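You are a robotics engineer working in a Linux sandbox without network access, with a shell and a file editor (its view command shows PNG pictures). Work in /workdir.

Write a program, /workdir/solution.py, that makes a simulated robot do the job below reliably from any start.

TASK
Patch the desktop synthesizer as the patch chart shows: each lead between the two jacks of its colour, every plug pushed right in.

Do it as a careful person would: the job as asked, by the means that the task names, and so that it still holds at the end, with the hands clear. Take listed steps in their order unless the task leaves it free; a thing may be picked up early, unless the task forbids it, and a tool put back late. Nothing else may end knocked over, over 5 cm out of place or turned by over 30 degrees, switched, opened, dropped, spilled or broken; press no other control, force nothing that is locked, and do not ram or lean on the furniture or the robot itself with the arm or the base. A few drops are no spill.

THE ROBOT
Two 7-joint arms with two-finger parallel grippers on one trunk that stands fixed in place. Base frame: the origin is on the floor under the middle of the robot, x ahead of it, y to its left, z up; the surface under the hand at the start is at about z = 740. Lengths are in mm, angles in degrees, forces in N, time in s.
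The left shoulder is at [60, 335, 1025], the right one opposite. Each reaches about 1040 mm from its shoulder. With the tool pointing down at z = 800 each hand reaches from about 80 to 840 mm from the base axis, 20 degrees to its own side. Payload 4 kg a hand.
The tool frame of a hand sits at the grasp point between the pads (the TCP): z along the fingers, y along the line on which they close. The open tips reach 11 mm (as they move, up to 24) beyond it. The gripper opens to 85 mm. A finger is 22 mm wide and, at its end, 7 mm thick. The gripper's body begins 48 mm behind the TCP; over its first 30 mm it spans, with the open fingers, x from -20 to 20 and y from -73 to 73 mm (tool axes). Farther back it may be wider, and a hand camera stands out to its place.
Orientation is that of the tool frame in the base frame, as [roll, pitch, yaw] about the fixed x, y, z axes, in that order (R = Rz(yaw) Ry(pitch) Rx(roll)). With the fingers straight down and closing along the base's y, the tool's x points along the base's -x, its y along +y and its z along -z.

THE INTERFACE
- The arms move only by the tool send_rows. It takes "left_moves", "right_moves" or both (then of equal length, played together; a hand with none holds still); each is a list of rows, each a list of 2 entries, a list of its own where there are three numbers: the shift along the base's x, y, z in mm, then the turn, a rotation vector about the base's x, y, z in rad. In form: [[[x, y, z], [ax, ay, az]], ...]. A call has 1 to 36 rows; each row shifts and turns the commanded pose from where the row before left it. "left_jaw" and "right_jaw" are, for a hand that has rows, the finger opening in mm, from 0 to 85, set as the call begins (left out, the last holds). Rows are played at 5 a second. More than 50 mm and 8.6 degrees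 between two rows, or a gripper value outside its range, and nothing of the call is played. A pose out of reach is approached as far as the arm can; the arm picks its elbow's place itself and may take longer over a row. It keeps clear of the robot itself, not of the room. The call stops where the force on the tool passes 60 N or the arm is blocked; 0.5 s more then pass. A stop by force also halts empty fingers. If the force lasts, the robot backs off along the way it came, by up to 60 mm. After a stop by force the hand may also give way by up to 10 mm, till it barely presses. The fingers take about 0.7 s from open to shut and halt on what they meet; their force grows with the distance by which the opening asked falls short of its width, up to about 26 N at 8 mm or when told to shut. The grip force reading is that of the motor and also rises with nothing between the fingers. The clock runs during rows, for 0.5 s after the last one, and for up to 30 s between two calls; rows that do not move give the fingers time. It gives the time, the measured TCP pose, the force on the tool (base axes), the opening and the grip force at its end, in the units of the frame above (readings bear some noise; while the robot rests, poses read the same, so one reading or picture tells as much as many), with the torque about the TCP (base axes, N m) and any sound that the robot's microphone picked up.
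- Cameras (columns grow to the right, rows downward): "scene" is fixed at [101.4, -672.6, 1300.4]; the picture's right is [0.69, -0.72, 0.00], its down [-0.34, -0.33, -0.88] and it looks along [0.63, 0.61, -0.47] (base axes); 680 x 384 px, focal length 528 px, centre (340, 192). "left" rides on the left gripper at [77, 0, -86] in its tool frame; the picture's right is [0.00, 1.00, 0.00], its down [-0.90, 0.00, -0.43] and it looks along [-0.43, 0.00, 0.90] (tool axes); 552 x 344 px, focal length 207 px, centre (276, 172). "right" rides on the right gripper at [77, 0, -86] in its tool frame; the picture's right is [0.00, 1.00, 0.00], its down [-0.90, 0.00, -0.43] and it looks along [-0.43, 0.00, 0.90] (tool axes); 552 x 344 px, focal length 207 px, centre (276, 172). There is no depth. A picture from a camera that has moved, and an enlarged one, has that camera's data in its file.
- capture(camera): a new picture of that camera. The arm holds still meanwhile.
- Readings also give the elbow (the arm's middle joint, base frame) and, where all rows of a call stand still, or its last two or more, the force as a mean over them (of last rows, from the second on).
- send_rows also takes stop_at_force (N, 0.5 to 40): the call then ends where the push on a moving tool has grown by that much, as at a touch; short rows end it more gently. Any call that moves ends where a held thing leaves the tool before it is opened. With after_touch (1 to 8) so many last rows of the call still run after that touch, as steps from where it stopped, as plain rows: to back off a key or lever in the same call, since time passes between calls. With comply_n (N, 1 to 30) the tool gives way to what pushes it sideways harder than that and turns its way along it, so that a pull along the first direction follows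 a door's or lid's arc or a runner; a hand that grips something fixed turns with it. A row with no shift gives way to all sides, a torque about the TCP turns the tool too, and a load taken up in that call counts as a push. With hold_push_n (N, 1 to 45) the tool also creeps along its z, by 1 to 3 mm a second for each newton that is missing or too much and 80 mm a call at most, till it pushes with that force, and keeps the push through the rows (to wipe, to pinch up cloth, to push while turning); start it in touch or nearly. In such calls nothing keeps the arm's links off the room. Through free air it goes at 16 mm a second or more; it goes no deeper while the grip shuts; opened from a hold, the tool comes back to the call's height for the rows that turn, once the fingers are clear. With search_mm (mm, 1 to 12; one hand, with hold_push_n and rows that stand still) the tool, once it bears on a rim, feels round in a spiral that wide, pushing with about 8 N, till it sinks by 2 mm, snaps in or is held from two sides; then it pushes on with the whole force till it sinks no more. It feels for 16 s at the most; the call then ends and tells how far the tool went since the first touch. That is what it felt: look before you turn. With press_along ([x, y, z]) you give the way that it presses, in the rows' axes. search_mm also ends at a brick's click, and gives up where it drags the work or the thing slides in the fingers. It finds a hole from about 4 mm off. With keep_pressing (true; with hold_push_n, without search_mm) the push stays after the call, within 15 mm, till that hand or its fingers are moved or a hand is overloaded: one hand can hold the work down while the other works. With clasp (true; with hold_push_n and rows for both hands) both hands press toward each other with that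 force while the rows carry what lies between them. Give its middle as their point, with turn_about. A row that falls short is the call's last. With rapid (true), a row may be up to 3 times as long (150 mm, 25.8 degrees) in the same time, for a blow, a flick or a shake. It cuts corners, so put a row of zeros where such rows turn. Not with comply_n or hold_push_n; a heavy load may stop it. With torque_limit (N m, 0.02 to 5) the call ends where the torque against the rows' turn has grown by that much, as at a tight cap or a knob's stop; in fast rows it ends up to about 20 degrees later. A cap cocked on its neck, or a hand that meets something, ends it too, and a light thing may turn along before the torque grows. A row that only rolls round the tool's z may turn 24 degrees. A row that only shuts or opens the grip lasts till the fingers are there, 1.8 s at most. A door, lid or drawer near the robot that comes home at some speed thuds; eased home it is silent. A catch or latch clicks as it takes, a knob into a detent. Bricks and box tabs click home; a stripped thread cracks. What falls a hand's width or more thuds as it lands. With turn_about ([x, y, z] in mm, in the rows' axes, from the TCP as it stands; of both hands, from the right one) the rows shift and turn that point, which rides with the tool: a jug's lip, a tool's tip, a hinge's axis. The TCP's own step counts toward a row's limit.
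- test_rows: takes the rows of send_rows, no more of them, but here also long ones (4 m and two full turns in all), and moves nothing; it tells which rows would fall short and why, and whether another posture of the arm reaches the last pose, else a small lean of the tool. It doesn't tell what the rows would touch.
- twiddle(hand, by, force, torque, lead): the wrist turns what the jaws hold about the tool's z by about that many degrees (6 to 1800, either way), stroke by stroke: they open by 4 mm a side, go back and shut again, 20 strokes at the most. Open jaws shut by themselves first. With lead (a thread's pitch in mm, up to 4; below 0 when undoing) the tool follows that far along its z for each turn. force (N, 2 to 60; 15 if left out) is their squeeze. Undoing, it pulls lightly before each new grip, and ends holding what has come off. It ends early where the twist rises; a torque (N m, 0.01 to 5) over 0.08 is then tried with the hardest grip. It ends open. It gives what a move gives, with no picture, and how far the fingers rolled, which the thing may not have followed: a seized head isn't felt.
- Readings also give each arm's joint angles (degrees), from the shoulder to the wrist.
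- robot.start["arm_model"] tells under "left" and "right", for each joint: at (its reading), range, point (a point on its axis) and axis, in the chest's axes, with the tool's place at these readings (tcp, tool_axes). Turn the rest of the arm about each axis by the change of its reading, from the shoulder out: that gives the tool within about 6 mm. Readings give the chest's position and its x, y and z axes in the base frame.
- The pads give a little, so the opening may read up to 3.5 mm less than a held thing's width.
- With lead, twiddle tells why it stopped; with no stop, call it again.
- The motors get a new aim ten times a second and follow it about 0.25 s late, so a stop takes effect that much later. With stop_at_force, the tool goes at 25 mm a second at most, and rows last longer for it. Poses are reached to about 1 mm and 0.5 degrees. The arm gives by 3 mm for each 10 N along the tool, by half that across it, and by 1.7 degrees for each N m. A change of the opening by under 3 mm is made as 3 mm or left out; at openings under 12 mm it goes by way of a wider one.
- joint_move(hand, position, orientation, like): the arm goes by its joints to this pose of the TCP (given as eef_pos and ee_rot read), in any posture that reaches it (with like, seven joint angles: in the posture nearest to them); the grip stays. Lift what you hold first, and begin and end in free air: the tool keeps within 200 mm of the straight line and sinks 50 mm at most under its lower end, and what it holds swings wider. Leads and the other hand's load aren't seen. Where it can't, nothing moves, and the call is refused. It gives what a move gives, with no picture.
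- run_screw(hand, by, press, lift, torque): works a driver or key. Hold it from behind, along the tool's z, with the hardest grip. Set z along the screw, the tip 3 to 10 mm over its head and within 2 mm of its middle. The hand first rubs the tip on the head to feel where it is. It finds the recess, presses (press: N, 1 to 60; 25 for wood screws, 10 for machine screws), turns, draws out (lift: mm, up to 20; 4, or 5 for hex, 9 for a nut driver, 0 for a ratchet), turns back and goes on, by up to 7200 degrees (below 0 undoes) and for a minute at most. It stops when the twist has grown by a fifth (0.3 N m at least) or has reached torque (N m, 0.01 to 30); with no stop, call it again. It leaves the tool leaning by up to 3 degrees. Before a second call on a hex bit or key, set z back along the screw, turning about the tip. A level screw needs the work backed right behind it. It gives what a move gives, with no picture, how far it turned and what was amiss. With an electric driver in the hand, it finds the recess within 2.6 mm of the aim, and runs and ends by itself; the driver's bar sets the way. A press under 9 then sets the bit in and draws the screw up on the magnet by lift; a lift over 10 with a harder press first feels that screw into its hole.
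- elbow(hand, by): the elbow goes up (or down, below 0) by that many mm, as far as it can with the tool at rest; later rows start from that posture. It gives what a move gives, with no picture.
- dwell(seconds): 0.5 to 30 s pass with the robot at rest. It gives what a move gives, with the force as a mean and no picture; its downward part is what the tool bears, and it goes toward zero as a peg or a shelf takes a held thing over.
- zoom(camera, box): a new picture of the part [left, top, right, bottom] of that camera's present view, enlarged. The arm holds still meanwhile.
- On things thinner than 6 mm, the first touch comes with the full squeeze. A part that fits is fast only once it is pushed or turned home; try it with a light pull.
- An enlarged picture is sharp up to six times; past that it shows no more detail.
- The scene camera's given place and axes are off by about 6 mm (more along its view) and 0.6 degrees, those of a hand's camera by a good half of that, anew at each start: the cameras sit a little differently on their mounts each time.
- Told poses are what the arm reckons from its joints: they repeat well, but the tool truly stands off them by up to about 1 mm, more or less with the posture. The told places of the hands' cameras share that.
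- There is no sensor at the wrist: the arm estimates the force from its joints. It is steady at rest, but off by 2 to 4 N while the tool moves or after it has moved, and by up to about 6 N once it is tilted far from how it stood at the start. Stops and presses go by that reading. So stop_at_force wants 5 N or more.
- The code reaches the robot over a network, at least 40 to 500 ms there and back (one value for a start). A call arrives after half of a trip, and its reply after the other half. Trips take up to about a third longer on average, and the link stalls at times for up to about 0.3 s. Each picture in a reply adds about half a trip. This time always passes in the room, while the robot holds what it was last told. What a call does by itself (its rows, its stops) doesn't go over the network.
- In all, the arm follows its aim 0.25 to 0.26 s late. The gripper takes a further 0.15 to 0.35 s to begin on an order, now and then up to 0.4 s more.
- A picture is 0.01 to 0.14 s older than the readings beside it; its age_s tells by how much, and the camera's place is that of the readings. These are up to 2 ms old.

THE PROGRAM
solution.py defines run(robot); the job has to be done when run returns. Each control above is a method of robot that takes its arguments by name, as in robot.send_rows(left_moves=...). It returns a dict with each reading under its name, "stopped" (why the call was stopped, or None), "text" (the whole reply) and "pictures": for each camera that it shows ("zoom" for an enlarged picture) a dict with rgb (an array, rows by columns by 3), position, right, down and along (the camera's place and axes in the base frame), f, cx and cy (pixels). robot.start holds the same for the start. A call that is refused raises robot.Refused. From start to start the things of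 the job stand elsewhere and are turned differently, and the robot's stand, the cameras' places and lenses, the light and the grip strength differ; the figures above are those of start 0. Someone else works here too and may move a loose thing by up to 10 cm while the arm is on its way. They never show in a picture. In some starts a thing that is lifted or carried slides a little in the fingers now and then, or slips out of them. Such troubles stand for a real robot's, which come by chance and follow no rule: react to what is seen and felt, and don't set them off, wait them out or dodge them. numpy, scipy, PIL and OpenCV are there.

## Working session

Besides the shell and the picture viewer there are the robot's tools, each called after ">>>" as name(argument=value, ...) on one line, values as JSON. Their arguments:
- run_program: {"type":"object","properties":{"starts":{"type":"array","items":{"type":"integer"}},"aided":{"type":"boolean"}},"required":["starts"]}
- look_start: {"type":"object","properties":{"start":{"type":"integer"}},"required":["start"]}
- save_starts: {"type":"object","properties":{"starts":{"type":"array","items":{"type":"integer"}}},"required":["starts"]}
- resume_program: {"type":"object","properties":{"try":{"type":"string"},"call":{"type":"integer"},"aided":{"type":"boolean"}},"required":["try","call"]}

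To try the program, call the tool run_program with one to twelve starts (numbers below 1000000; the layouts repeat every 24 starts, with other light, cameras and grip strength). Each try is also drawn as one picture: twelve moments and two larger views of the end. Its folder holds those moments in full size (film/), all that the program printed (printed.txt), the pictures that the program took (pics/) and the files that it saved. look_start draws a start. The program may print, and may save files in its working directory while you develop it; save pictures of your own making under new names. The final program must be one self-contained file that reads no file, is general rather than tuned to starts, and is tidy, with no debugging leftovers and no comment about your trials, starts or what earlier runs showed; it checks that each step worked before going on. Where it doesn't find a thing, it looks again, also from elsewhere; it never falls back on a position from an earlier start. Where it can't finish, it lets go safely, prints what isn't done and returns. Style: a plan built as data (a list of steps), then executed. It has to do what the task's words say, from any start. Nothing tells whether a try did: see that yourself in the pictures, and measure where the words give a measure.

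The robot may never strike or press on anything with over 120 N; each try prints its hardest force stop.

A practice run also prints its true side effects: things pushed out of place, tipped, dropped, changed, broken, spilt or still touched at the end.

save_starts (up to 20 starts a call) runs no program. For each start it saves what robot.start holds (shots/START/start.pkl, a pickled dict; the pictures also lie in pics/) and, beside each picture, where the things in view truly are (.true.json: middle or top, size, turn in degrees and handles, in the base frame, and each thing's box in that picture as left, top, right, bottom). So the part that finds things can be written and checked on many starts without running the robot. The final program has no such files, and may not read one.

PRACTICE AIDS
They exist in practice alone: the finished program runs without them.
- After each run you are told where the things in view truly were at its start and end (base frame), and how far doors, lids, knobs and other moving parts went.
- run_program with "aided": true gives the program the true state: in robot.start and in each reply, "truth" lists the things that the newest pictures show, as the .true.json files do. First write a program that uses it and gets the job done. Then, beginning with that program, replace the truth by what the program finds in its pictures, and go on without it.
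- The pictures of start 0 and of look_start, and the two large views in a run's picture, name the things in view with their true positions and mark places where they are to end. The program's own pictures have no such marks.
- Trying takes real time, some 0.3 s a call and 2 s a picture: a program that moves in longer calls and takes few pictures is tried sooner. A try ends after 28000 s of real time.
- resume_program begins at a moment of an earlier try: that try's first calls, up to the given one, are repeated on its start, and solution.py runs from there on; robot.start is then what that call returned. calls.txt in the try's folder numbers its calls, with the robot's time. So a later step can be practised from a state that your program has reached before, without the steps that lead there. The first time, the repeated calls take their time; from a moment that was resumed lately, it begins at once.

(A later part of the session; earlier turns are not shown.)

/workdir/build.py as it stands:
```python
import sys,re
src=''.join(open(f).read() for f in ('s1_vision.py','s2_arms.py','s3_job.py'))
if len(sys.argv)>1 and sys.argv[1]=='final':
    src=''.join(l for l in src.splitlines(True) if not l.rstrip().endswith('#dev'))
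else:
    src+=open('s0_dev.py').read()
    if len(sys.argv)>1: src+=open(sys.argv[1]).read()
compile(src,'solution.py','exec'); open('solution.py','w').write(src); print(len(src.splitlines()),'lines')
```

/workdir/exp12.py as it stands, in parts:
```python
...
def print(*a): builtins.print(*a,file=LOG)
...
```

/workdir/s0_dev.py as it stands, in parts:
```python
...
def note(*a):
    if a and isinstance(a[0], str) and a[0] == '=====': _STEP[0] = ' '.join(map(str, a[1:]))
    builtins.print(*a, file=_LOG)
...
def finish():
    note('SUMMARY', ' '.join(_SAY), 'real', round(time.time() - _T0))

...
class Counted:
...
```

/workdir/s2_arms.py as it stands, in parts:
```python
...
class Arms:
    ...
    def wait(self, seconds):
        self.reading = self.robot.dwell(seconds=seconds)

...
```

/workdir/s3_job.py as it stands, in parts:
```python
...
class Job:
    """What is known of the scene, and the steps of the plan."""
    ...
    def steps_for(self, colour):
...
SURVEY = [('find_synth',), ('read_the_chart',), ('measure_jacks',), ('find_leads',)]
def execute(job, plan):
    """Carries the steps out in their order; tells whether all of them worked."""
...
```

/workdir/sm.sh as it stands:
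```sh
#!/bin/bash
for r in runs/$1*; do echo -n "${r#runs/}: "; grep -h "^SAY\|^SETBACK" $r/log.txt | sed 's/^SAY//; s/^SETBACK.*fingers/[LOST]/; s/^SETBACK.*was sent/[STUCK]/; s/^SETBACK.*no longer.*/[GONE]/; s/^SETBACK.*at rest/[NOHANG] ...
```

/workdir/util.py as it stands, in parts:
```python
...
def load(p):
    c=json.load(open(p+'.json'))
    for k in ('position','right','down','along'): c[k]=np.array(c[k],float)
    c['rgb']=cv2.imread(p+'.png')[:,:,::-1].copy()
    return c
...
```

>>> run_program(starts=[122,146,128,124,126,137,143,131,132,133,134,135], aided=true)

```text
start 122: the program ran to its end; ended at 1176 s after 524 calls; force stops 0; side effects: patch green a on the floor; patch green b on the floor; picture: runs/036_start122/film.png
truly, at the start (base frame, mm): red synth lead middle [651.0, -215.0, 756.0]; red patch plug middle [635.0, -106.0, 760.0], turned 180.0 degrees; red patch plug middle [673.0, -107.0, 760.0], turned -2.0 degrees; blue synth lead middle [748.0, 475.0, 756.0]; blue patch plug middle [726.0, 368.0, 760.0], turned 176.0 degrees; blue patch plug middle [764.0, 367.0, 760.0], turned 0.0 degrees; yellow synth lead middle [803.0, -219.0, 756.0]; yellow patch plug middle [787.0, -110.0, 760.0], turned 180.0 degrees; yellow patch plug middle [825.0, -112.0, 760.0], turned -3.0 degrees; green synth lead middle [596.0, 480.0, 756.0]; green patch plug middle [574.0, 372.0, 760.0], turned 176.0 degrees; green patch plug middle [612.0, 371.0, 760.0], turned 1.0 degrees; orange synth lead middle [824.0, 473.0, 756.0]; orange patch plug middle [802.0, 365.0, 760.0], turned 177.0 degrees; orange patch plug middle [840.0, 364.0, 760.0], turned 0.0 degrees; purple synth lead middle [727.0, -217.0, 756.0]
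truly, at the end (base frame, mm): red synth lead middle [700.0, 141.0, 840.0]; red patch plug middle [686.0, 78.0, 809.0], turned 21.0 degrees; red patch plug middle [642.0, 220.0, 809.0], turned -175.0 degrees; blue synth lead middle [687.0, 616.0, 744.0]; blue patch plug middle [516.0, 569.0, 746.0], turned -70.0 degrees; blue patch plug middle [802.0, 753.0, 747.0], turned -49.0 degrees; yellow synth lead middle [697.0, 211.0, 831.0]; yellow patch plug middle [690.0, 218.0, 809.0], turned 45.0 degrees; yellow patch plug middle [643.0, 255.0, 809.0], turned 162.0 degrees; green synth lead middle [405.0, 330.0, 2.0]; green patch plug middle [536.0, 348.0, 6.0], turned 112.0 degrees; green patch plug middle [415.0, 457.0, 6.0], turned -24.0 degrees; orange synth lead middle [938.0, 789.0, 672.0]; orange patch plug middle [1003.0, 797.0, 631.0], turned -78.0 degrees; orange patch plug middle [923.0, 787.0, 519.0], turned -101.0 degrees; purple synth lead middle [694.0, 37.0, 831.0]
Setback: the green plug is no longer where it was seen
Setback: the pink plug is no longer where it was seen
Setback: the blue plug is no longer where it was seen
Setback: the orange plug is no longer where it was seen
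Setback: the green lead was not found
Setback: the green lead was not found
Setback: the green lead was not found
Setback: the green lead was not found
Setback: the green lead was not found
Setback: the orange plug is no longer where it was seen
Setback: the orange plug is no longer where it was seen
Setback: the orange plug is no longer where it was seen
Setback: the orange plug is no longer where it was seen
Setback: the orange plug is no longer where it was seen
Setback: the blue lead was not found
Setback: the blue lead was not found
Setback: the blue lead was not found
Setback: the blue lead was not found
Setback: the blue lead was not found
Setback: a hand did not get where it was sent
Setback: a hand did not get where it was sent
Setback: a hand did not get where it was sent
Setback: a hand did not get where it was sent
Setback: a hand did not get where it was sent
Not done: green, orange, blue, pink

start 146: the program ran to its end; ended at 672 s after 366 calls; force stops 0; side effects: none; picture: runs/036_start146/film.png
truly, at the start (base frame, mm): red synth lead middle [651.0, -215.0, 756.0]; red patch plug middle [635.0, -106.0, 760.0], turned 180.0 degrees; red patch plug middle [673.0, -107.0, 760.0], turned -2.0 degrees; blue synth lead middle [748.0, 475.0, 756.0]; blue patch plug middle [726.0, 368.0, 760.0], turned 176.0 degrees; blue patch plug middle [764.0, 367.0, 760.0], turned 0.0 degrees; yellow synth lead middle [803.0, -219.0, 756.0]; yellow patch plug middle [787.0, -110.0, 760.0], turned 180.0 degrees; yellow patch plug middle [825.0, -112.0, 760.0], turned -3.0 degrees; green synth lead middle [596.0, 480.0, 756.0]; green patch plug middle [574.0, 372.0, 760.0], turned 176.0 degrees; green patch plug middle [612.0,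 371.0, 760.0], turned 1.0 degrees; orange synth lead middle [824.0, 473.0, 756.0]; orange patch plug middle [802.0, 365.0, 760.0], turned 177.0 degrees; orange patch plug middle [840.0, 364.0, 760.0], turned 0.0 degrees; purple synth lead middle [727.0, -217.0, 756.0]
truly, at the end (base frame, mm): red synth lead middle [693.0, 141.0, 831.0]; red patch plug middle [686.0, 78.0, 809.0], turned 19.0 degrees; red patch plug middle [642.0, 220.0, 809.0], turned -179.0 degrees; blue synth lead middle [698.0, 76.0, 846.0]; blue patch plug middle [684.0, 8.0, 809.0], turned -174.0 degrees; blue patch plug middle [638.0, 80.0, 809.0], turned -40.0 degrees; yellow synth lead middle [702.0, 218.0, 836.0]; yellow patch plug middle [690.0, 218.0, 809.0], turned 20.0 degrees; yellow patch plug middle [643.0, 255.0, 809.0], turned 163.0 degrees; green synth lead middle [718.0, 232.0, 856.0]; green patch plug middle [688.0, 148.0, 809.0], turned -169.0 degrees; green patch plug middle [644.0, 290.0, 809.0], turned -26.0 degrees; orange synth lead middle [711.0, 112.0, 854.0]; orange patch plug middle [640.0, 150.0, 809.0], turned -42.0 degrees; orange patch plug middle [685.0, 43.0, 809.0], turned 177.0 degrees; purple synth lead middle [696.0, 35.0, 831.0]
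All leads are patched.

start 128: the program ran to its end; ended at 936 s after 385 calls; force stops 0; side effects: none; picture: runs/036_start128/film.png
truly, at the start (base frame, mm): red synth lead middle [648.0, -126.0, 756.0]; red patch plug middle [634.0, -17.0, 760.0], turned 179.0 degrees; red patch plug middle [672.0, -18.0, 760.0], turned -3.0 degrees; blue synth lead middle [755.0, 563.0, 756.0]; blue patch plug middle [731.0, 455.0, 760.0], turned 175.0 degrees; blue patch plug middle [769.0, 454.0, 760.0], turned -1.0 degrees; yellow synth lead middle [800.0, -132.0, 756.0]; yellow patch plug middle [786.0, -24.0, 760.0], turned 179.0 degrees; yellow patch plug middle [824.0, -25.0, 760.0], turned -3.0 degrees; green synth lead middle [603.0, 569.0, 756.0]; green patch plug middle [579.0, 462.0, 760.0], turned 175.0 degrees; green patch plug middle [617.0, 460.0, 760.0], turned 0.0 degrees; orange synth lead middle [831.0, 559.0, 756.0]; orange patch plug middle [807.0, 452.0, 760.0], turned 176.0 degrees; orange patch plug middle [845.0, 450.0, 760.0], turned -1.0 degrees; purple synth lead middle [724.0, -129.0, 756.0]
truly, at the end (base frame, mm): red synth lead middle [695.0, 230.0, 831.0]; red patch plug middle [687.0, 167.0, 809.0], turned 19.0 degrees; red patch plug middle [645.0, 309.0, 809.0], turned 179.0 degrees; blue synth lead middle [696.0, 156.0, 837.0]; blue patch plug middle [684.0, 96.0, 809.0], turned -145.0 degrees; blue patch plug middle [639.0, 169.0, 809.0], turned -41.0 degrees; yellow synth lead middle [717.0, 317.0, 835.0]; yellow patch plug middle [693.0, 306.0, 809.0], turned 48.0 degrees; yellow patch plug middle [647.0, 344.0, 809.0], turned 177.0 degrees; green synth lead middle [722.0, 321.0, 859.0]; green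 patch plug middle [690.0, 237.0, 809.0], turned 178.0 degrees; green patch plug middle [648.0, 379.0, 809.0], turned -24.0 degrees; orange synth lead middle [709.0, 207.0, 857.0]; orange patch plug middle [642.0, 239.0, 809.0], turned -41.0 degrees; orange patch plug middle [685.0, 132.0, 809.0], turned -179.0 degrees; purple synth lead middle [696.0, 123.0, 831.0]
All leads are patched.

start 124: the program ran to its end; ended at 699 s after 379 calls; force stops 0; side effects: none; picture: runs/036_start124/film.png
truly, at the start (base frame, mm): red synth lead middle [654.0, -217.0, 756.0]; red patch plug middle [636.0, -109.0, 760.0], turned -179.0 degrees; red patch plug middle [674.0, -109.0, 760.0], turned -1.0 degrees; blue synth lead middle [736.0, 474.0, 756.0]; blue patch plug middle [717.0, 366.0, 760.0], turned 177.0 degrees; blue patch plug middle [754.0, 366.0, 760.0], turned 1.0 degrees; yellow synth lead middle [806.0, -219.0, 756.0]; yellow patch plug middle [788.0, -110.0, 760.0], turned -179.0 degrees; yellow patch plug middle [826.0, -111.0, 760.0], turned -1.0 degrees; green synth lead middle [585.0, 476.0, 756.0]; green patch plug middle [565.0, 368.0, 760.0], turned 177.0 degrees; green patch plug middle [602.0, 367.0, 760.0], turned 2.0 degrees; orange synth lead middle [812.0, 474.0, 756.0]; orange patch plug middle [793.0, 366.0, 760.0], turned 178.0 degrees; orange patch plug middle [830.0, 365.0, 760.0], turned 1.0 degrees; purple synth lead middle [730.0, -218.0, 756.0]
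truly, at the end (base frame, mm): red synth lead middle [688.0, 142.0, 833.0]; red patch plug middle [682.0, 76.0, 809.0], turned 21.0 degrees; red patch plug middle [636.0, 217.0, 809.0], turned 161.0 degrees; blue synth lead middle [692.0, 77.0, 843.0]; blue patch plug middle [682.0, 6.0, 809.0], turned -139.0 degrees; blue patch plug middle [634.0, 77.0, 809.0], turned -37.0 degrees; yellow synth lead middle [700.0, 205.0, 831.0]; yellow patch plug middle [684.0, 216.0, 809.0], turned 18.0 degrees; yellow patch plug middle [636.0, 251.0, 809.0], turned -176.0 degrees; green synth lead middle [687.0, 226.0, 852.0]; green patch plug middle [683.0, 146.0, 809.0], turned -164.0 degrees; green patch plug middle [636.0, 287.0, 809.0], turned -15.0 degrees; orange synth lead middle [705.0, 117.0, 853.0]; orange patch plug middle [635.0, 147.0, 809.0], turned -29.0 degrees; orange patch plug middle [682.0, 41.0, 809.0], turned -169.0 degrees; purple synth lead middle [694.0, 32.0, 831.0]
All leads are patched.

start 126: the program ran to its end; ended at 1073 s after 502 calls; force stops 0; side effects: patch green a on the floor; patch green b on the floor; patch orange a on the floor; patch pink a on the floor; patch pink b on the floor; picture: runs/036_start126/film.png
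truly, at the start (base frame, mm): red synth lead middle [661.0, -271.0, 756.0]; red patch plug middle [641.0, -163.0, 760.0], turned -178.0 degrees; red patch plug middle [679.0, -163.0, 760.0], turned 0.0 degrees; blue synth lead middle [731.0, 422.0, 756.0]; blue patch plug middle [713.0, 313.0, 760.0], turned 178.0 degrees; blue patch plug middle [751.0, 314.0, 760.0], turned 2.0 degrees; yellow synth lead middle [813.0, -270.0, 756.0]; yellow patch plug middle [793.0, -162.0, 760.0], turned -178.0 degrees; yellow patch plug middle [831.0, -162.0, 760.0], turned 0.0 degrees; green synth lead middle [579.0, 421.0, 756.0]; green patch plug middle [561.0, 312.0, 760.0], turned 178.0 degrees; green patch plug middle [599.0, 312.0, 760.0], turned 3.0 degrees; orange synth lead middle [807.0, 422.0, 756.0]; orange patch plug middle [789.0, 314.0, 760.0], turned 179.0 degrees; orange patch plug middle [827.0, 314.0, 760.0], turned 3.0 degrees; purple synth lead middle [737.0, -271.0, 756.0]
truly, at the end (base frame, mm): red synth lead middle [691.0, 80.0, 839.0]; red patch plug middle [685.0, 23.0, 809.0], turned 1.0 degrees; red patch plug middle [636.0, 162.0, 809.0], turned -178.0 degrees; blue synth lead middle [880.0, 608.0, 747.0]; blue patch plug middle [722.0, 521.0, 746.0], turned -70.0 degrees; blue patch plug middle [976.0, 759.0, 730.0], turned 29.0 degrees; yellow synth lead middle [699.0, 152.0, 834.0]; yellow patch plug middle [684.0, 163.0, 809.0], turned 39.0 degrees; yellow patch plug middle [635.0, 197.0, 809.0], turned 147.0 degrees; green synth lead middle [1094.0, 708.0, 5.0]; green patch plug middle [1261.0, 661.0, 6.0], turned -120.0 degrees; green patch plug middle [928.0, 653.0, 8.0], turned -66.0 degrees; orange synth lead middle [876.0,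 729.0, 30.0]; orange patch plug middle [992.0, 725.0, 6.0], turned 87.0 degrees; orange patch plug middle [968.0, 690.0, 46.0], turned 70.0 degrees; purple synth lead middle [694.0, -18.0, 830.0]
Setback: the green plug is no longer where it was seen
Setback: the pink plug is no longer where it was seen
Setback: the blue plug is no longer where it was seen
Setback: the orange plug is no longer where it was seen
Setback: the green lead was not found
Setback: the green lead was not found
Setback: the green lead was not found
Setback: the green lead was not found
Setback: the green lead was not found
Setback: the orange plug is no longer where it was seen
Setback: the orange plug is no longer where it was seen
Setback: the orange plug is no longer where it was seen
Setback: the orange plug is no longer where it was seen
Setback: the orange plug is no longer where it was seen
Setback: a hand did not get where it was sent
Setback: a hand did not get where it was sent
Setback: a hand did not get where it was sent
Setback: a hand did not get where it was sent
Setback: a hand did not get where it was sent
Setback: the pink lead was not found
Setback: the pink lead was not found
Setback: the pink lead was not found
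Setback: the pink lead was not found
Setback: the pink lead was not found
Not done: green, orange, blue, pink

start 137: the program ran to its end; ended at 14 s after 12 calls; force stops 0; side effects: none; picture: runs/036_start137/film.png
truly, at the start (base frame, mm): red synth lead middle [643.0, -230.0, 756.0]; red patch plug middle [628.0, -121.0, 760.0], turned 179.0 degrees; red patch plug middle [666.0, -122.0, 760.0], turned -3.0 degrees; blue synth lead middle [744.0, 460.0, 756.0]; blue patch plug middle [721.0, 352.0, 760.0], turned 176.0 degrees; blue patch plug middle [759.0, 351.0, 760.0], turned -1.0 degrees; yellow synth lead middle [795.0, -235.0, 756.0]; yellow patch plug middle [780.0, -126.0, 760.0], turned 179.0 degrees; yellow patch plug middle [818.0, -128.0, 760.0], turned -3.0 degrees; green synth lead middle [592.0, 465.0, 756.0]; green patch plug middle [569.0, 358.0, 760.0], turned 175.0 degrees; green patch plug middle [607.0, 356.0, 760.0], turned 0.0 degrees; orange synth lead middle [820.0, 457.0, 756.0]; orange patch plug middle [797.0, 350.0, 760.0], turned 176.0 degrees; orange patch plug middle [835.0, 348.0, 760.0], turned 0.0 degrees; purple synth lead middle [719.0, -232.0, 756.0]
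truly, at the end (base frame, mm): red synth lead middle [643.0, -230.0, 756.0]; red patch plug middle [628.0, -121.0, 760.0], turned 179.0 degrees; red patch plug middle [666.0, -122.0, 760.0], turned -3.0 degrees; blue synth lead middle [744.0, 460.0, 756.0]; blue patch plug middle [721.0, 352.0, 760.0], turned 176.0 degrees; blue patch plug middle [759.0, 351.0, 760.0], turned -1.0 degrees; yellow synth lead middle [795.0, -235.0, 756.0]; yellow patch plug middle [780.0, -126.0, 760.0], turned 179.0 degrees; yellow patch plug middle [818.0, -128.0, 760.0], turned -3.0 degrees; green synth lead middle [592.0, 465.0, 756.0]; green patch plug middle [569.0, 358.0, 760.0], turned 175.0 degrees; green patch plug middle [607.0, 356.0, 760.0], turned 0.0 degrees; orange synth lead middle [820.0, 457.0, 756.0]; orange patch plug middle [797.0, 350.0, 760.0], turned 176.0 degrees; orange patch plug middle [835.0, 348.0, 760.0], turned 0.0 degrees; purple synth lead middle [719.0, -232.0, 756.0]
Setback: the chart could not be read
Not done: no lead is patched.

start 143: the program ran to its end; ended at 959 s after 442 calls; force stops 0; side effects: patch blue a on the floor; patch blue b on the floor; patch pink a on the floor; patch pink b on the floor; picture: runs/036_start143/film.png
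truly, at the start (base frame, mm): red synth lead middle [664.0, -220.0, 756.0]; red patch plug middle [645.0, -111.0, 760.0], turned -179.0 degrees; red patch plug middle [683.0, -111.0, 760.0], turned -1.0 degrees; blue synth lead middle [741.0, 473.0, 756.0]; blue patch plug middle [722.0, 365.0, 760.0], turned 178.0 degrees; blue patch plug middle [759.0, 365.0, 760.0], turned 1.0 degrees; yellow synth lead middle [816.0, -220.0, 756.0]; yellow patch plug middle [797.0, -111.0, 760.0], turned -179.0 degrees; yellow patch plug middle [835.0, -111.0, 760.0], turned -1.0 degrees; green synth lead middle [589.0, 473.0, 756.0]; green patch plug middle [570.0, 365.0, 760.0], turned 177.0 degrees; green patch plug middle [607.0, 365.0, 760.0], turned 2.0 degrees; orange synth lead middle [817.0, 473.0, 756.0]; orange patch plug middle [798.0, 365.0, 760.0], turned 178.0 degrees; orange patch plug middle [835.0, 365.0, 760.0], turned 2.0 degrees; purple synth lead middle [740.0, -220.0, 756.0]
truly, at the end (base frame, mm): red synth lead middle [695.0, 135.0, 840.0]; red patch plug middle [690.0, 74.0, 809.0], turned -2.0 degrees; red patch plug middle [642.0, 214.0, 809.0], turned -179.0 degrees; blue synth lead middle [489.0, 505.0, 2.0]; blue patch plug middle [502.0, 625.0, 6.0], turned -168.0 degrees; blue patch plug middle [395.0, 580.0, 6.0], turned 29.0 degrees; yellow synth lead middle [708.0, 204.0, 832.0]; yellow patch plug middle [690.0, 214.0, 810.0], turned 4.0 degrees; yellow patch plug middle [642.0, 249.0, 809.0], turned -172.0 degrees; green synth lead middle [702.0, 221.0, 896.0]; green patch plug middle [690.0, 144.0, 809.0], turned -180.0 degrees; green patch plug middle [642.0, 284.0, 809.0], turned -22.0 degrees; orange synth lead middle [886.0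, 406.0, 750.0]; orange patch plug middle [880.0, 236.0, 746.0], turned -180.0 degrees; orange patch plug middle [992.0, 539.0, 746.0], turned 138.0 degrees; purple synth lead middle [700.0, 33.0, 831.0]
Setback: the pink plug is no longer where it was seen
Setback: the blue plug is no longer where it was seen
Setback: the orange plug is no longer where it was seen
Setback: the orange plug is no longer where it was seen
Setback: the orange plug is no longer where it was seen
Setback: the orange plug is no longer where it was seen
Setback: the orange plug is no longer where it was seen
Setback: the orange plug is no longer where it was seen
Setback: the blue lead was not found
Setback: the blue lead was not found
Setback: the blue lead was not found
Setback: the blue lead was not found
Setback: the blue lead was not found
Setback: the pink lead was not found
Setback: the pink lead was not found
Setback: the pink lead was not found
Setback: the pink lead was not found
Setback: the pink lead was not found
Not done: orange, blue, pink

start 131: the program ran to its end; ended at 824 s after 402 calls; force stops 0; side effects: none; picture: runs/036_start131/film.png
truly, at the start (base frame, mm): red synth lead middle [661.0, -314.0, 756.0]; red patch plug middle [638.0, -206.0, 760.0], turned -176.0 degrees; red patch plug middle [675.0, -205.0, 760.0], turned 1.0 degrees; blue synth lead middle [711.0, 381.0, 756.0]; blue patch plug middle [696.0, 273.0, 760.0], turned 180.0 degrees; blue patch plug middle [734.0, 274.0, 760.0], turned 4.0 degrees; yellow synth lead middle [812.0, -308.0, 756.0]; yellow patch plug middle [789.0, -200.0, 760.0], turned -177.0 degrees; yellow patch plug middle [827.0, -199.0, 760.0], turned 1.0 degrees; green synth lead middle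 [559.0, 376.0, 756.0]; green patch plug middle [544.0, 267.0, 760.0], turned 180.0 degrees; green patch plug middle [582.0, 268.0, 760.0], turned 5.0 degrees; orange synth lead middle [787.0, 384.0, 756.0]; orange patch plug middle [772.0, 275.0, 760.0], turned -179.0 degrees; orange patch plug middle [810.0, 277.0, 760.0], turned 4.0 degrees; purple synth lead middle [737.0, -311.0, 756.0]
truly, at the end (base frame, mm): red synth lead middle [680.0, 43.0, 832.0]; red patch plug middle [675.0, -19.0, 809.0], turned 17.0 degrees; red patch plug middle [622.0, 119.0, 809.0], turned -175.0 degrees; blue synth lead middle [681.0, -23.0, 847.0]; blue patch plug middle [678.0, -89.0, 809.0], turned -162.0 degrees; blue patch plug middle [627.0, -21.0, 809.0], turned -23.0 degrees; yellow synth lead middle [690.0, 113.0, 832.0]; yellow patch plug middle [670.0, 121.0, 809.0], turned 33.0 degrees; yellow patch plug middle [621.0, 154.0, 809.0], turned -177.0 degrees; green synth lead middle [699.0, 135.0, 861.0]; green patch plug middle [673.0, 51.0, 809.0], turned -178.0 degrees; green patch plug middle [620.0, 189.0, 809.0], turned -17.0 degrees; orange synth lead middle [699.0, 23.0, 859.0]; orange patch plug middle [625.0, 49.0, 809.0], turned -16.0 degrees; orange patch plug middle [677.0, -54.0, 809.0], turned 134.0 degrees; purple synth lead middle [684.0, -68.0, 830.0]
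All leads are patched.

start 132: the program ran to its end; ended at 776 s after 400 calls; force stops 0; side effects: none; picture: runs/036_start132/film.png
truly, at the start (base frame, mm): red synth lead middle [649.0, -312.0, 756.0]; red patch plug middle [629.0, -204.0, 760.0], turned -178.0 degrees; red patch plug middle [667.0, -204.0, 760.0], turned 0.0 degrees; blue synth lead middle [721.0, 381.0, 756.0]; blue patch plug middle [703.0, 272.0, 760.0], turned 178.0 degrees; blue patch plug middle [741.0, 272.0, 760.0], turned 2.0 degrees; yellow synth lead middle [801.0, -312.0, 756.0]; yellow patch plug middle [781.0, -204.0, 760.0], turned -178.0 degrees; yellow patch plug middle [819.0, -203.0, 760.0], turned -1.0 degrees; green synth lead middle [569.0, 380.0, 756.0]; green patch plug middle [551.0, 271.0, 760.0], turned 178.0 degrees; green patch plug middle [589.0, 272.0, 760.0], turned 3.0 degrees; orange synth lead middle [797.0, 381.0, 756.0]; orange patch plug middle [779.0, 273.0, 760.0], turned 179.0 degrees; orange patch plug middle [817.0, 273.0, 760.0], turned 2.0 degrees; purple synth lead middle [725.0, -312.0, 756.0]
truly, at the end (base frame, mm): red synth lead middle [679.0, 44.0, 831.0]; red patch plug middle [673.0, -19.0, 809.0], turned 20.0 degrees; red patch plug middle [624.0, 121.0, 809.0], turned -179.0 degrees; blue synth lead middle [620.0, -27.0, 864.0]; blue patch plug middle [673.0, -89.0, 809.0], turned 179.0 degrees; blue patch plug middle [625.0, -19.0, 809.0], turned -39.0 degrees; yellow synth lead middle [687.0, 104.0, 834.0]; yellow patch plug middle [672.0, 121.0, 809.0], turned 17.0 degrees; yellow patch plug middle [624.0, 156.0, 809.0], turned 154.0 degrees; green synth lead middle [700.0, 135.0, 862.0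]; green patch plug middle [673.0, 51.0, 809.0], turned 179.0 degrees; green patch plug middle [624.0, 191.0, 809.0], turned -23.0 degrees; orange synth lead middle [694.0, 25.0, 858.0]; orange patch plug middle [625.0, 51.0, 809.0], turned -7.0 degrees; orange patch plug middle [673.0, -54.0, 809.0], turned -178.0 degrees; purple synth lead middle [687.0, -63.0, 830.0]
All leads are patched.

start 133: the program ran to its end; ended at 701 s after 378 calls; force stops 0; side effects: none; picture: runs/036_start133/film.png
truly, at the start (base frame, mm): red synth lead middle [663.0, -334.0, 756.0]; red patch plug middle [642.0, -226.0, 760.0], turned -178.0 degrees; red patch plug middle [680.0, -226.0, 760.0], turned 0.0 degrees; blue synth lead middle [727.0, 360.0, 756.0]; blue patch plug middle [710.0, 251.0, 760.0], turned 179.0 degrees; blue patch plug middle [748.0, 252.0, 760.0], turned 2.0 degrees; yellow synth lead middle [815.0, -332.0, 756.0]; yellow patch plug middle [794.0, -224.0, 760.0], turned -178.0 degrees; yellow patch plug middle [832.0, -223.0, 760.0], turned 0.0 degrees; green synth lead middle [575.0, 357.0, 756.0]; green patch plug middle [558.0, 249.0, 760.0], turned 178.0 degrees; green patch plug middle [596.0, 249.0, 760.0], turned 3.0 degrees; orange synth lead middle [803.0, 361.0, 756.0]; orange patch plug middle [786.0, 252.0, 760.0], turned 179.0 degrees; orange patch plug middle [824.0, 253.0, 760.0], turned 3.0 degrees; purple synth lead middle [739.0, -333.0, 756.0]
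truly, at the end (base frame, mm): red synth lead middle [688.0, 27.0, 835.0]; red patch plug middle [684.0, -40.0, 809.0], turned 21.0 degrees; red patch plug middle [633.0, 99.0, 809.0], turned 178.0 degrees; blue synth lead middle [698.0, -48.0, 839.0]; blue patch plug middle [685.0, -110.0, 809.0], turned -154.0 degrees; blue patch plug middle [636.0, -41.0, 809.0], turned -21.0 degrees; yellow synth lead middle [697.0, 87.0, 834.0]; yellow patch plug middle [681.0, 100.0, 809.0], turned 42.0 degrees; yellow patch plug middle [633.0, 134.0, 809.0], turned 151.0 degrees; green synth lead middle [709.0, 112.0, 864.0]; green patch plug middle [683.0, 30.0, 809.0], turned -170.0 degrees; green patch plug middle [632.0, 169.0, 810.0], turned -41.0 degrees; orange synth lead middle [708.0, -1.0, 858.0]; orange patch plug middle [635.0, 29.0, 809.0], turned -18.0 degrees; orange patch plug middle [685.0, -75.0, 809.0], turned 178.0 degrees; purple synth lead middle [698.0, -85.0, 830.0]
All leads are patched.

start 134: the program ran to its end; ended at 690 s after 365 calls; force stops 0; side effects: none; picture: runs/036_start134/film.png
truly, at the start (base frame, mm): red synth lead middle [644.0, -331.0, 756.0]; red patch plug middle [624.0, -223.0, 760.0], turned -178.0 degrees; red patch plug middle [662.0, -223.0, 760.0], turned 0.0 degrees; blue synth lead middle [713.0, 362.0, 756.0]; blue patch plug middle [695.0, 254.0, 760.0], turned 178.0 degrees; blue patch plug middle [733.0, 254.0, 760.0], turned 2.0 degrees; yellow synth lead middle [796.0, -330.0, 756.0]; yellow patch plug middle [776.0, -222.0, 760.0], turned -178.0 degrees; yellow patch plug middle [814.0, -221.0, 760.0], turned 0.0 degrees; green synth lead middle [561.0, 361.0, 756.0];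 green patch plug middle [543.0, 252.0, 760.0], turned 178.0 degrees; green patch plug middle [581.0, 252.0, 760.0], turned 3.0 degrees; orange synth lead middle [789.0, 363.0, 756.0]; orange patch plug middle [771.0, 254.0, 760.0], turned 179.0 degrees; orange patch plug middle [809.0, 255.0, 760.0], turned 3.0 degrees; purple synth lead middle [720.0, -331.0, 756.0]
truly, at the end (base frame, mm): red synth lead middle [669.0, 30.0, 831.0]; red patch plug middle [667.0, -37.0, 809.0], turned 20.0 degrees; red patch plug middle [617.0, 102.0, 809.0], turned 179.0 degrees; blue synth lead middle [675.0, -42.0, 835.0]; blue patch plug middle [667.0, -108.0, 809.0], turned -157.0 degrees; blue patch plug middle [619.0, -38.0, 809.0], turned -18.0 degrees; yellow synth lead middle [690.0, 114.0, 835.0]; yellow patch plug middle [665.0, 103.0, 809.0], turned 36.0 degrees; yellow patch plug middle [617.0, 137.0, 809.0], turned -146.0 degrees; green synth lead middle [693.0, 118.0, 856.0]; green patch plug middle [666.0, 33.0, 809.0], turned -168.0 degrees; green patch plug middle [617.0, 172.0, 809.0], turned -21.0 degrees; orange synth lead middle [685.0, 7.0, 855.0]; orange patch plug middle [618.0, 32.0, 809.0], turned -19.0 degrees; orange patch plug middle [667.0, -72.0, 809.0], turned -158.0 degrees; purple synth lead middle [678.0, -79.0, 829.0]
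All leads are patched.

start 135: the program ran to its end; ended at 849 s after 385 calls; force stops 0; side effects: none; picture: runs/036_start135/film.png
truly, at the start (base frame, mm): red synth lead middle [660.0, -329.0, 756.0]; red patch plug middle [638.0, -221.0, 760.0], turned -177.0 degrees; red patch plug middle [676.0, -220.0, 760.0], turned 1.0 degrees; blue synth lead middle [715.0, 366.0, 756.0]; blue patch plug middle [699.0, 257.0, 760.0], turned 179.0 degrees; blue patch plug middle [737.0, 258.0, 760.0], turned 3.0 degrees; yellow synth lead middle [812.0, -324.0, 756.0]; yellow patch plug middle [790.0, -217.0, 760.0], turned -177.0 degrees; yellow patch plug middle [828.0, -216.0, 760.0], turned 1.0 degrees; green synth lead middle [563.0, 361.0, 756.0]; green patch plug middle [547.0, 252.0, 760.0], turned 179.0 degrees; green patch plug middle [585.0, 253.0, 760.0], turned 4.0 degrees; orange synth lead middle [791.0, 368.0, 756.0]; orange patch plug middle [775.0, 259.0, 760.0], turned -180.0 degrees; orange patch plug middle [813.0, 260.0, 760.0], turned 4.0 degrees; purple synth lead middle [736.0, -327.0, 756.0]
truly, at the end (base frame, mm): red synth lead middle [682.0, 29.0, 835.0]; red patch plug middle [677.0, -35.0, 809.0], turned 18.0 degrees; red patch plug middle [624.0, 104.0, 809.0], turned -178.0 degrees; blue synth lead middle [690.0, -40.0, 843.0]; blue patch plug middle [679.0, -105.0, 809.0], turned -178.0 degrees; blue patch plug middle [629.0, -36.0, 809.0], turned -18.0 degrees; yellow synth lead middle [687.0, 90.0, 833.0]; yellow patch plug middle [673.0, 106.0, 809.0], turned 25.0 degrees; yellow patch plug middle [623.0, 139.0, 809.0], turned 155.0 degrees; green synth lead middle [678.0, 112.0, 855.0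]; green patch plug middle [675.0, 35.0, 809.0], turned -156.0 degrees; green patch plug middle [622.0, 174.0, 809.0], turned -23.0 degrees; orange synth lead middle [698.0, 8.0, 855.0]; orange patch plug middle [627.0, 34.0, 809.0], turned -22.0 degrees; orange patch plug middle [678.0, -69.0, 809.0], turned -167.0 degrees; purple synth lead middle [685.0, -82.0, 830.0]
All leads are patched.
```

```bash
cd /workdir; ./sm.sh 036 700
```

```text
036_start122:  yel 8 pS16 h0.2 yer 5 s 12 px19 px21 pS20 TW(gr 0 28) TW(or 0 8) h0.0 pul 8 pS15 TW(gr 1 30) TW(or 1 8) h-0.3 pur 11 pS10 pS14 h-0.5 rel 8 pS14 pS20 TW(bl 5 4) TW(gr 17 176) TW(or 13 177) h-0.3 THUD rer 9 px9 pS7 pS11 pS15 h-0.5 whr 11 pS13 pS17 TW(or 8 40) h-0.1 whl 1 s 8 pS17 TW(bl 18 4) TW(bl 11 8) TW(or 11 11) h0.1 [GONE] [GONE] [GONE] [GONE] SETBACK the green lead was not found SETBACK the green lead was not found SETBACK the green lead was not found SETBACK the green lead was not found SETBACK the green lead was not found [GONE] [GONE] [GONE] [GONE] [GONE] SETBACK the blue lead was not found SETBACK the blue lead was not found SETBACK the blue lead was not found SETBACK the blue lead 

036_start124:  yel 10 pS14 pS21 h0.4 yer 8 px12 px14 px17 pS20 TW(bl 0 4) TW(gr 0 165) TW(or 0 106) h-0.2 pul 9 pS15 TW(bl 0 5) TW(gr 0 167) TW(or 0 107) h0.1 pur 11 pS12 pS15 h-0.4 rel 9 pS15 h0.0 rer 9 pS11 pS16 h-0.3 whr 3 s 11 pS9 pS13 pS17 h-0.2 whl 6 pS8 pS12 pS18 h0.5 grl 4 s 12 px23 pS18 h0.2 grr 9 pS9 pS13 pS17 h-0.4 pir 9 pS12 pS17 h0.1 pil 1 s 9 px20 pS21 h0.9 RE px15 px20 px24 px26 h0.6 bll 11 pS18 h0.4 blr 9 pS10 pS15 h-0.3 orl 11 pS20 h0.4 orr 9 pS9 pS14 h0.1 

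036_start126:  yel 9 pS18 h0.0 yer 10 pS16 h-0.5 pul 1 s 10 pS16 h-0.4 pur 10 pS13 pS18 h-0.8 rel 7 pS13 pS19 h-0.3 rer 10 pS13 pS18 h-0.6 THUD THUD whr 10 pS13 pS17 h-0.8 whl 6 pS15 TW(bl 11 9) h-0.1 [GONE] [GONE] [GONE] [GONE] THUD SETBACK the green lead was not found SETBACK the green lead was not found SETBACK the green lead was not found SETBACK the green lead was not found SETBACK the green lead was not found [GONE] [GONE] [GONE] [GONE] [GONE] [STUCK] CAUGHT -20 [STUCK] CAUGHT -20 CAUGHT -20 [STUCK] CAUGHT -20 [STUCK] CAUGHT -20 [STUCK] SETBACK the pink lead was not found SETBACK the pink lead was not found SETBACK the pink lead was not found SETBACK the pink lead was not found SETBACK the pink lead

036_start128:  yel 10 pS17 h-0.1 yer 10 px10 pS10 pS13 pS16 h0.0 pul 1 s 10 px24 px28 h4.1 h5.0 RE pS16 h0.0 pur 9 px10 pS9 pS14 h-0.2 rel 1 s 11 px28 TW(or 1 5) h3.7(5) h5.3(5) RE pS13 pS20 TW(or 0 4) h0.1 rer 10 pS15 TW(bl 5 2) h-0.2 whr 10 pS14 pS17 h-0.4 whl 9 pS14 pS19 h0.1 grl 11 pS17 h-0.5 grr 9 pS7 pS10 pS14 h-0.1 pir 10 pS18 h0.1 pil 10 pS21 h0.6 bll 8 px23 px25 pS20 h-0.4 blr 7 px13 pS13 pS17 h0.0 orl 6 pS16 h-0.3 orr 3 s 11 px21 pS19 h-0.1 

036_start131:  yel 10 pS14 h0.8 RE px16 px23 px29 h0.9 yer 10 pS10 pS15 h-0.2 pul 9 pS12 pS18 h0.6 pur 10 pS12 pS17 h-0.5 rel 8 pS13 pS19 h0.5 rer 10 pS11 pS15 h-0.2 whr 7 px12 pS11 pS14 TW(gr 1 46) h-0.5 whl 1 s 9 px22 px24 pS21 TW(gr 0 110) h-0.4 grl 2 s 10 pS14 pS18 h0.6 grr 8 pS11 pS14 h-0.2 pir 8 pS12 pS17 h0.1 pil 2 s 9 px20 pS19 h0.9 RE px16 px21 px24 px29 TW(bl 1 175) h0.4 bll 4 s 12 px24 px29 h4.3(5) h5.7(5) RE pS14 h0.1 blr 8 pS9 pS13 pS18 h-0.1 orl 3 s 11 pS16 h0.3 orr 4 s 11 pS19 h-0.2 

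036_start132:  yel 8 pS15 h-0.3 yer 10 pS10 pS15 h-0.4 pul 8 pS13 pS17 h-0.2 pur 11 pS12 pS17 TW(bl 2 1) h0.0 rel 8 pS13 pS19 h-0.4 rer 10 pS12 pS17 h0.0 whr 10 pS17 h0.1 whl 7 pS12 pS17 h-0.2 grl 11 pS15 h-0.3 grr 8 pS12 pS16 h-0.1 pir 8 pS15 h-0.3 pil 3 s 12 px22 px23 px27 h4.0 h4.9 RE pS10 pS15 h-0.1 bll 5 s 16 pS22 h1.0(1) RE px10 px15 px19 px24 h-0.1 blr 0 s 9 px19 px22 px26 pS17 h-0.2 orl 12 pS16 h-0.3 orr 7 pS12 pS15 h-0.4 RESEAT 14 h-0.2 

036_start133:  yel 1 s 8 pS10 pS15 h-0.1 yer 7 px14 px18 pS17 h-0.3 pul 1 s 10 pS12 pS17 h-0.1 pur 10 pS14 h-0.3 rel 2 s 11 px18 pS17 h-0.5 rer 9 pS13 pS18 h-0.4 whr 10 pS13 pS18 h-0.2 whl 9 pS12 pS17 h-0.1 grl 10 pS14 pS16 TW(or 0 172) h0.3(1) grr 8 pS11 pS16 TW(or 0 171) h-0.3 pir 7 pS16 h0.1 pil 2 s 9 px16 pS16 TW(or 0 57) h-0.3 bll 8 pS9 pS14 pS17 TW(or 0 64) h-0.1 blr 7 pS11 pS16 h-0.4 orl 8 pS10 pS15 h-0.4 orr 8 px14 pS14 h1.9(2) RE px15 px18 px22 px23 h0.6 

036_start134:  yel 10 pS15 h0.1 yer 9 pS12 pS16 h0.0 pul 9 pS12 pS18 h-0.2 pur 10 pS14 pS19 TW(bl 1 170) h-0.2 rel 6 pS10 pS15 TW(bl 1 7) h-0.1 rer 9 pS11 pS16 h0.0 whr 11 pS11 pS16 h-0.1 whl 9 pS12 pS18 h-0.1 grl 9 pS15 TW(bl 0 176) h0.0 grr 8 pS10 pS14 h0.1 pir 9 pS12 pS18 TW(bl 0 8) h0.0 pil 6 px14 px18 px19 pS22 TW(bl 0 9) h0.4 bll 10 pS20 h-0.1 blr 8 pS13 pS18 h-0.1 orl 9 pS14 pS19 h0.2 orr 6 px11 pS9 pS15 h-0.2 

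036_start135:  yel 1 s 9 pS17 h-0.2 yer 9 pS9 pS13 pS17 h-0.3 pul 0 s 10 pS15 h-0.1 pur 3 s 11 pS12 pS17 h-0.7 rel 1 s 10 pS26 h-0.4 rer 10 pS10 pS14 h-0.6 whr 10 pS10 pS15 h0.2 whl 9 pS13 pS18 h0.0 grl 8 pS16 h-0.2 grr 8 pS10 pS15 h-0.3 pir 1 s 10 px25 px28 TW(bl 4 3) h4.2 h4.6 RE pS13 pS16 h-0.1 pil -1 s 6 px19 px21 px26 pS26 h-0.1 bll 8 px19 pS16 h-0.2 blr 8 pS11 pS17 h-0.5 orl 9 pS15 h-0.2 orr 8 pS10 pS15 h-0.6 

036_start137: SETBACK the chart could not be read 

036_start143:  yel 1 s 7 pS18 h0.0 yer 9 px16 px17 pS18 h1.4(2) RE px11 px14 px17 px21 h0.2 pul 1 s 9 pS15 h-0.3 pur 10 pS14 pS18 h-0.5 rel 1 s 9 pS16 h-0.4 rer 9 pS14 pS18 h-0.4 whr 10 pS12 pS16 h-0.5 whl 1 s 10 pS21 h-0.3 grl 10 pS18 h-0.4 grr 8 pS13 pS17 TW(bl 7 0) TW(or 14 14) h-0.3 [GONE] [GONE] [GONE] [GONE] THUD [GONE] [GONE] [GONE] [GONE] SETBACK the blue lead was not found SETBACK the blue lead was not found SETBACK the blue lead was not found SETBACK the blue lead was not found SETBACK the blue lead was not found SETBACK the pink lead was not found SETBACK the pink lead was not found SETBACK the pink lead was not found SETBACK the pink lead was not found SETBACK the pink lead was not found 

036_start146:  yel 10 pS15 h-0.5 yer 10 px11 pS8 pS12 pS15 h-0.3 pul 9 pS12 pS17 h-0.5 pur 2 s 10 pS7 pS11 pS14 h-0.6 rel 9 pS16 h-0.1 rer 10 pS7 pS11 pS14 h-0.4 whr 10 pS15 h-0.4 whl 9 px19 pS17 h-0.7 grl 11 pS23 h-0.5 grr 9 pS8 pS12 pS16 h-0.1 pir 8 pS11 pS16 h0.1 pil 1 s 9 pS14 h0.0 bll 10 pS14 h-0.9 blr 9 pS8 pS13 pS17 h-0.3 orl 9 pS16 h-0.1 orr 9 pS9 pS15 h-0.2 
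```

```bash
cd /workdir && python3 - <<'E'
import json
T=json.load(open('/workdir/shots/2/pics/000_scene.true.json'))
print(T[:3] if isinstance(T,list) else T)
E
cat > e10.py <<'E'

def twitch(job): pass
def run(robot):
    job = Job(Counted(robot)); arms = job.arms
    execute(job, SURVEY)
    def truth():
        return [t for t in robot.capture(camera='scene')['truth'] if 'plug' in t['name']]
    was = [truth()]
    def watch(tag):
        now = truth(); s = ''
        for t in now:
            if t['name'].split()[0] not in job.lying: continue
            old = [o for o in was[0] if o['name'] == t['name'] and np.linalg.norm(np.subtract(o['centre'], t['centre'])) < 19]
            if not old: s += f" {t['name'][:2]}:far"; continue
            d = np.subtract(t['centre'], old[0]['centre']); a = (t['yaw'] - old[0]['yaw'] + 180) % 360 - 180; b = t['tilt'] - old[0]['tilt']
            if abs(d).max() > 0 or a or b: s += f" {t['name'][:2]}{t['centre'][0]:.0f}:" + ','.join(f'{x:.0f}' for x in (*d, b, a))
        was[0] = now
        note('W', tag, arms.reading['time'], round(time.time() - _T0), s)
    import inspect as I
    for name in ('send', 'wait'):
        def spy(*a, f=getattr(arms, name), **k):
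            f(*a, **k); watch([fr.function for fr in I.stack()[1:5] if fr.function not in ('move', 'go', 'both', 'shift', 'grip')][0])
        setattr(arms, name, spy)
    plan = [s for c in ('yellow', 'purple', 'red') for s in job.steps_for(c)]
    execute(job, plan)
    for k in range(6): arms.wait(5)
    finish()
E
python3 build.py e10.py
```

```text
{'time_s': 0.0, 'things': [{'name': 'red synth lead', 'centre': [651.0, -215.0, 756.0], 'corners': [[635.0, -285.0, 756.0], [664.0, -287.0, 756.0], [673.0, -131.0, 759.0], [635.0, -130.0, 759.0]], 'top_z': 759.0, 'box': [414, 162, 460, 188]}, {'name': 'red patch plug', 'centre': [635.0, -106.0, 760.0], 'size': [12.0, 12.0, 48.0], 'yaw': 180.0, 'tilt': 90, 'foot_top_z': [754.0, 766.0]}, {'name': 'red patch plug', 'centre': [673.0, -107.0, 760.0], 'size': [12.0, 12.0, 48.0], 'yaw': -2.0, 'tilt': 90, 'foot_top_z': [754.0, 766.0]}, {'name': 'blue synth lead', 'centre': [748.0, 475.0, 756.0], 'corners': [[764.0, 391.0, 759.0], [764.0, 546.0, 756.0], [735.0, 547.0, 756.0], [726.0, 392.0, 759.0]], 'top_z': 759.0, 'box': [140, 268, 228, 324]}, {'name': 'blue patch plug', 'centre': [726.0, 368.0, 760.0], 'size': [12.0, 12.0, 48.0], 'yaw': 176.0, 'tilt': 90, 'foot_top_z': [754.0, 766.0], 'box': [227, 265, 248, 279]}, {'name': 'blue patch plug', 'centre': [764.0, 367.0, 760.0], 'size': [12.0, 12.0, 48.0], 'yaw': 0.0, 'tilt': 90, 'foot_top_z': [754.0, 766.0], 'box': [216, 256, 237, 269]}, {'name': 'yellow synth lead', 'centre': [803.0, -219.0, 756.0], 'corners': [[787.0, -290.0, 756.0], [816.0, -291.0, 756.0], [825.0, -136.0, 759.0], [787.0, -134.0, 759.0]], 'top_z': 759.0, 'box': [369, 143, 414, 166]}, {'name': 'yellow patch plug', 'centre': [787.0, -110.0, 760.0], 'size': [12.0, 12.0, 48.0], 'yaw': 180.0, 'tilt': 90, 'foot_top_z':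 [754.0, 766.0]}, {'name': 'yellow patch plug', 'centre': [825.0, -112.0, 760.0], 'size': [12.0, 12.0, 48.0], 'yaw': -3.0, 'tilt': 90, 'foot_top_z': [754.0, 766.0]}, {'name': 'green synth lead', 'centre': [596.0, 480.0, 756.0], 'corners': [[612.0, 395.0, 759.0], [612.0, 551.0, 756.0], [583.0, 552.0, 756.0], [575.0, 396.0, 759.0]], 'top_z': 759.0, 'box': [185, 310, 279, 379]}, {'name': 'green patch plug', 'centre': [574.0, 372.0, 760.0], 'size': [12.0, 12.0, 48.0], 'yaw': 176.0, 'tilt': 90, 'foot_top_z': [754.0, 766.0], 'box': [278, 307, 300, 323]}, {'name': 'green patch plug', 'centre': [612.0, 371.0, 760.0], 'size': [12.0, 12.0, 48.0], 'yaw': 1.0, 'tilt': 90, 'foot_top_z': [754.0, 766.0], 'box': [264, 296, 286, 311]}, {'name': 'orange synth lead', 'centre': [824.0, 473.0, 756.0], 'corners': [[802.0, 389.0, 759.0], [840.0, 388.0, 759.0], [840.0, 543.0, 756.0], [811.0, 545.0, 756.0]], 'top_z': 759.0, 'box': [121, 250, 206, 301]}, {'name': 'orange patch plug', 'centre': [802.0, 365.0, 760.0], 'size': [12.0, 12.0, 48.0], 'yaw': 177.0, 'tilt': 90, 'foot_top_z': [754.0, 766.0], 'box': [205, 248, 226, 260]}, {'name': 'orange patch plug', 'centre': [840.0, 364.0, 760.0], 'size': [12.0, 12.0, 48.0], 'yaw': 0.0, 'tilt': 90, 'foot_top_z': [754.0, 766.0], 'box': [195, 239, 216, 251]}, {'name': 'purple synth lead', 'centre': [727.0, -217.0, 756.0], 'corners': [[711.0, -287.0, 756.0], [740.0, -289.0, 756.0], [749.0, -133.0, 759.0], [711.0, -132.0, 759.0]], 'top_z': 759.0, 'box': [391, 155, 436, 177]}]}
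1291 lines
```

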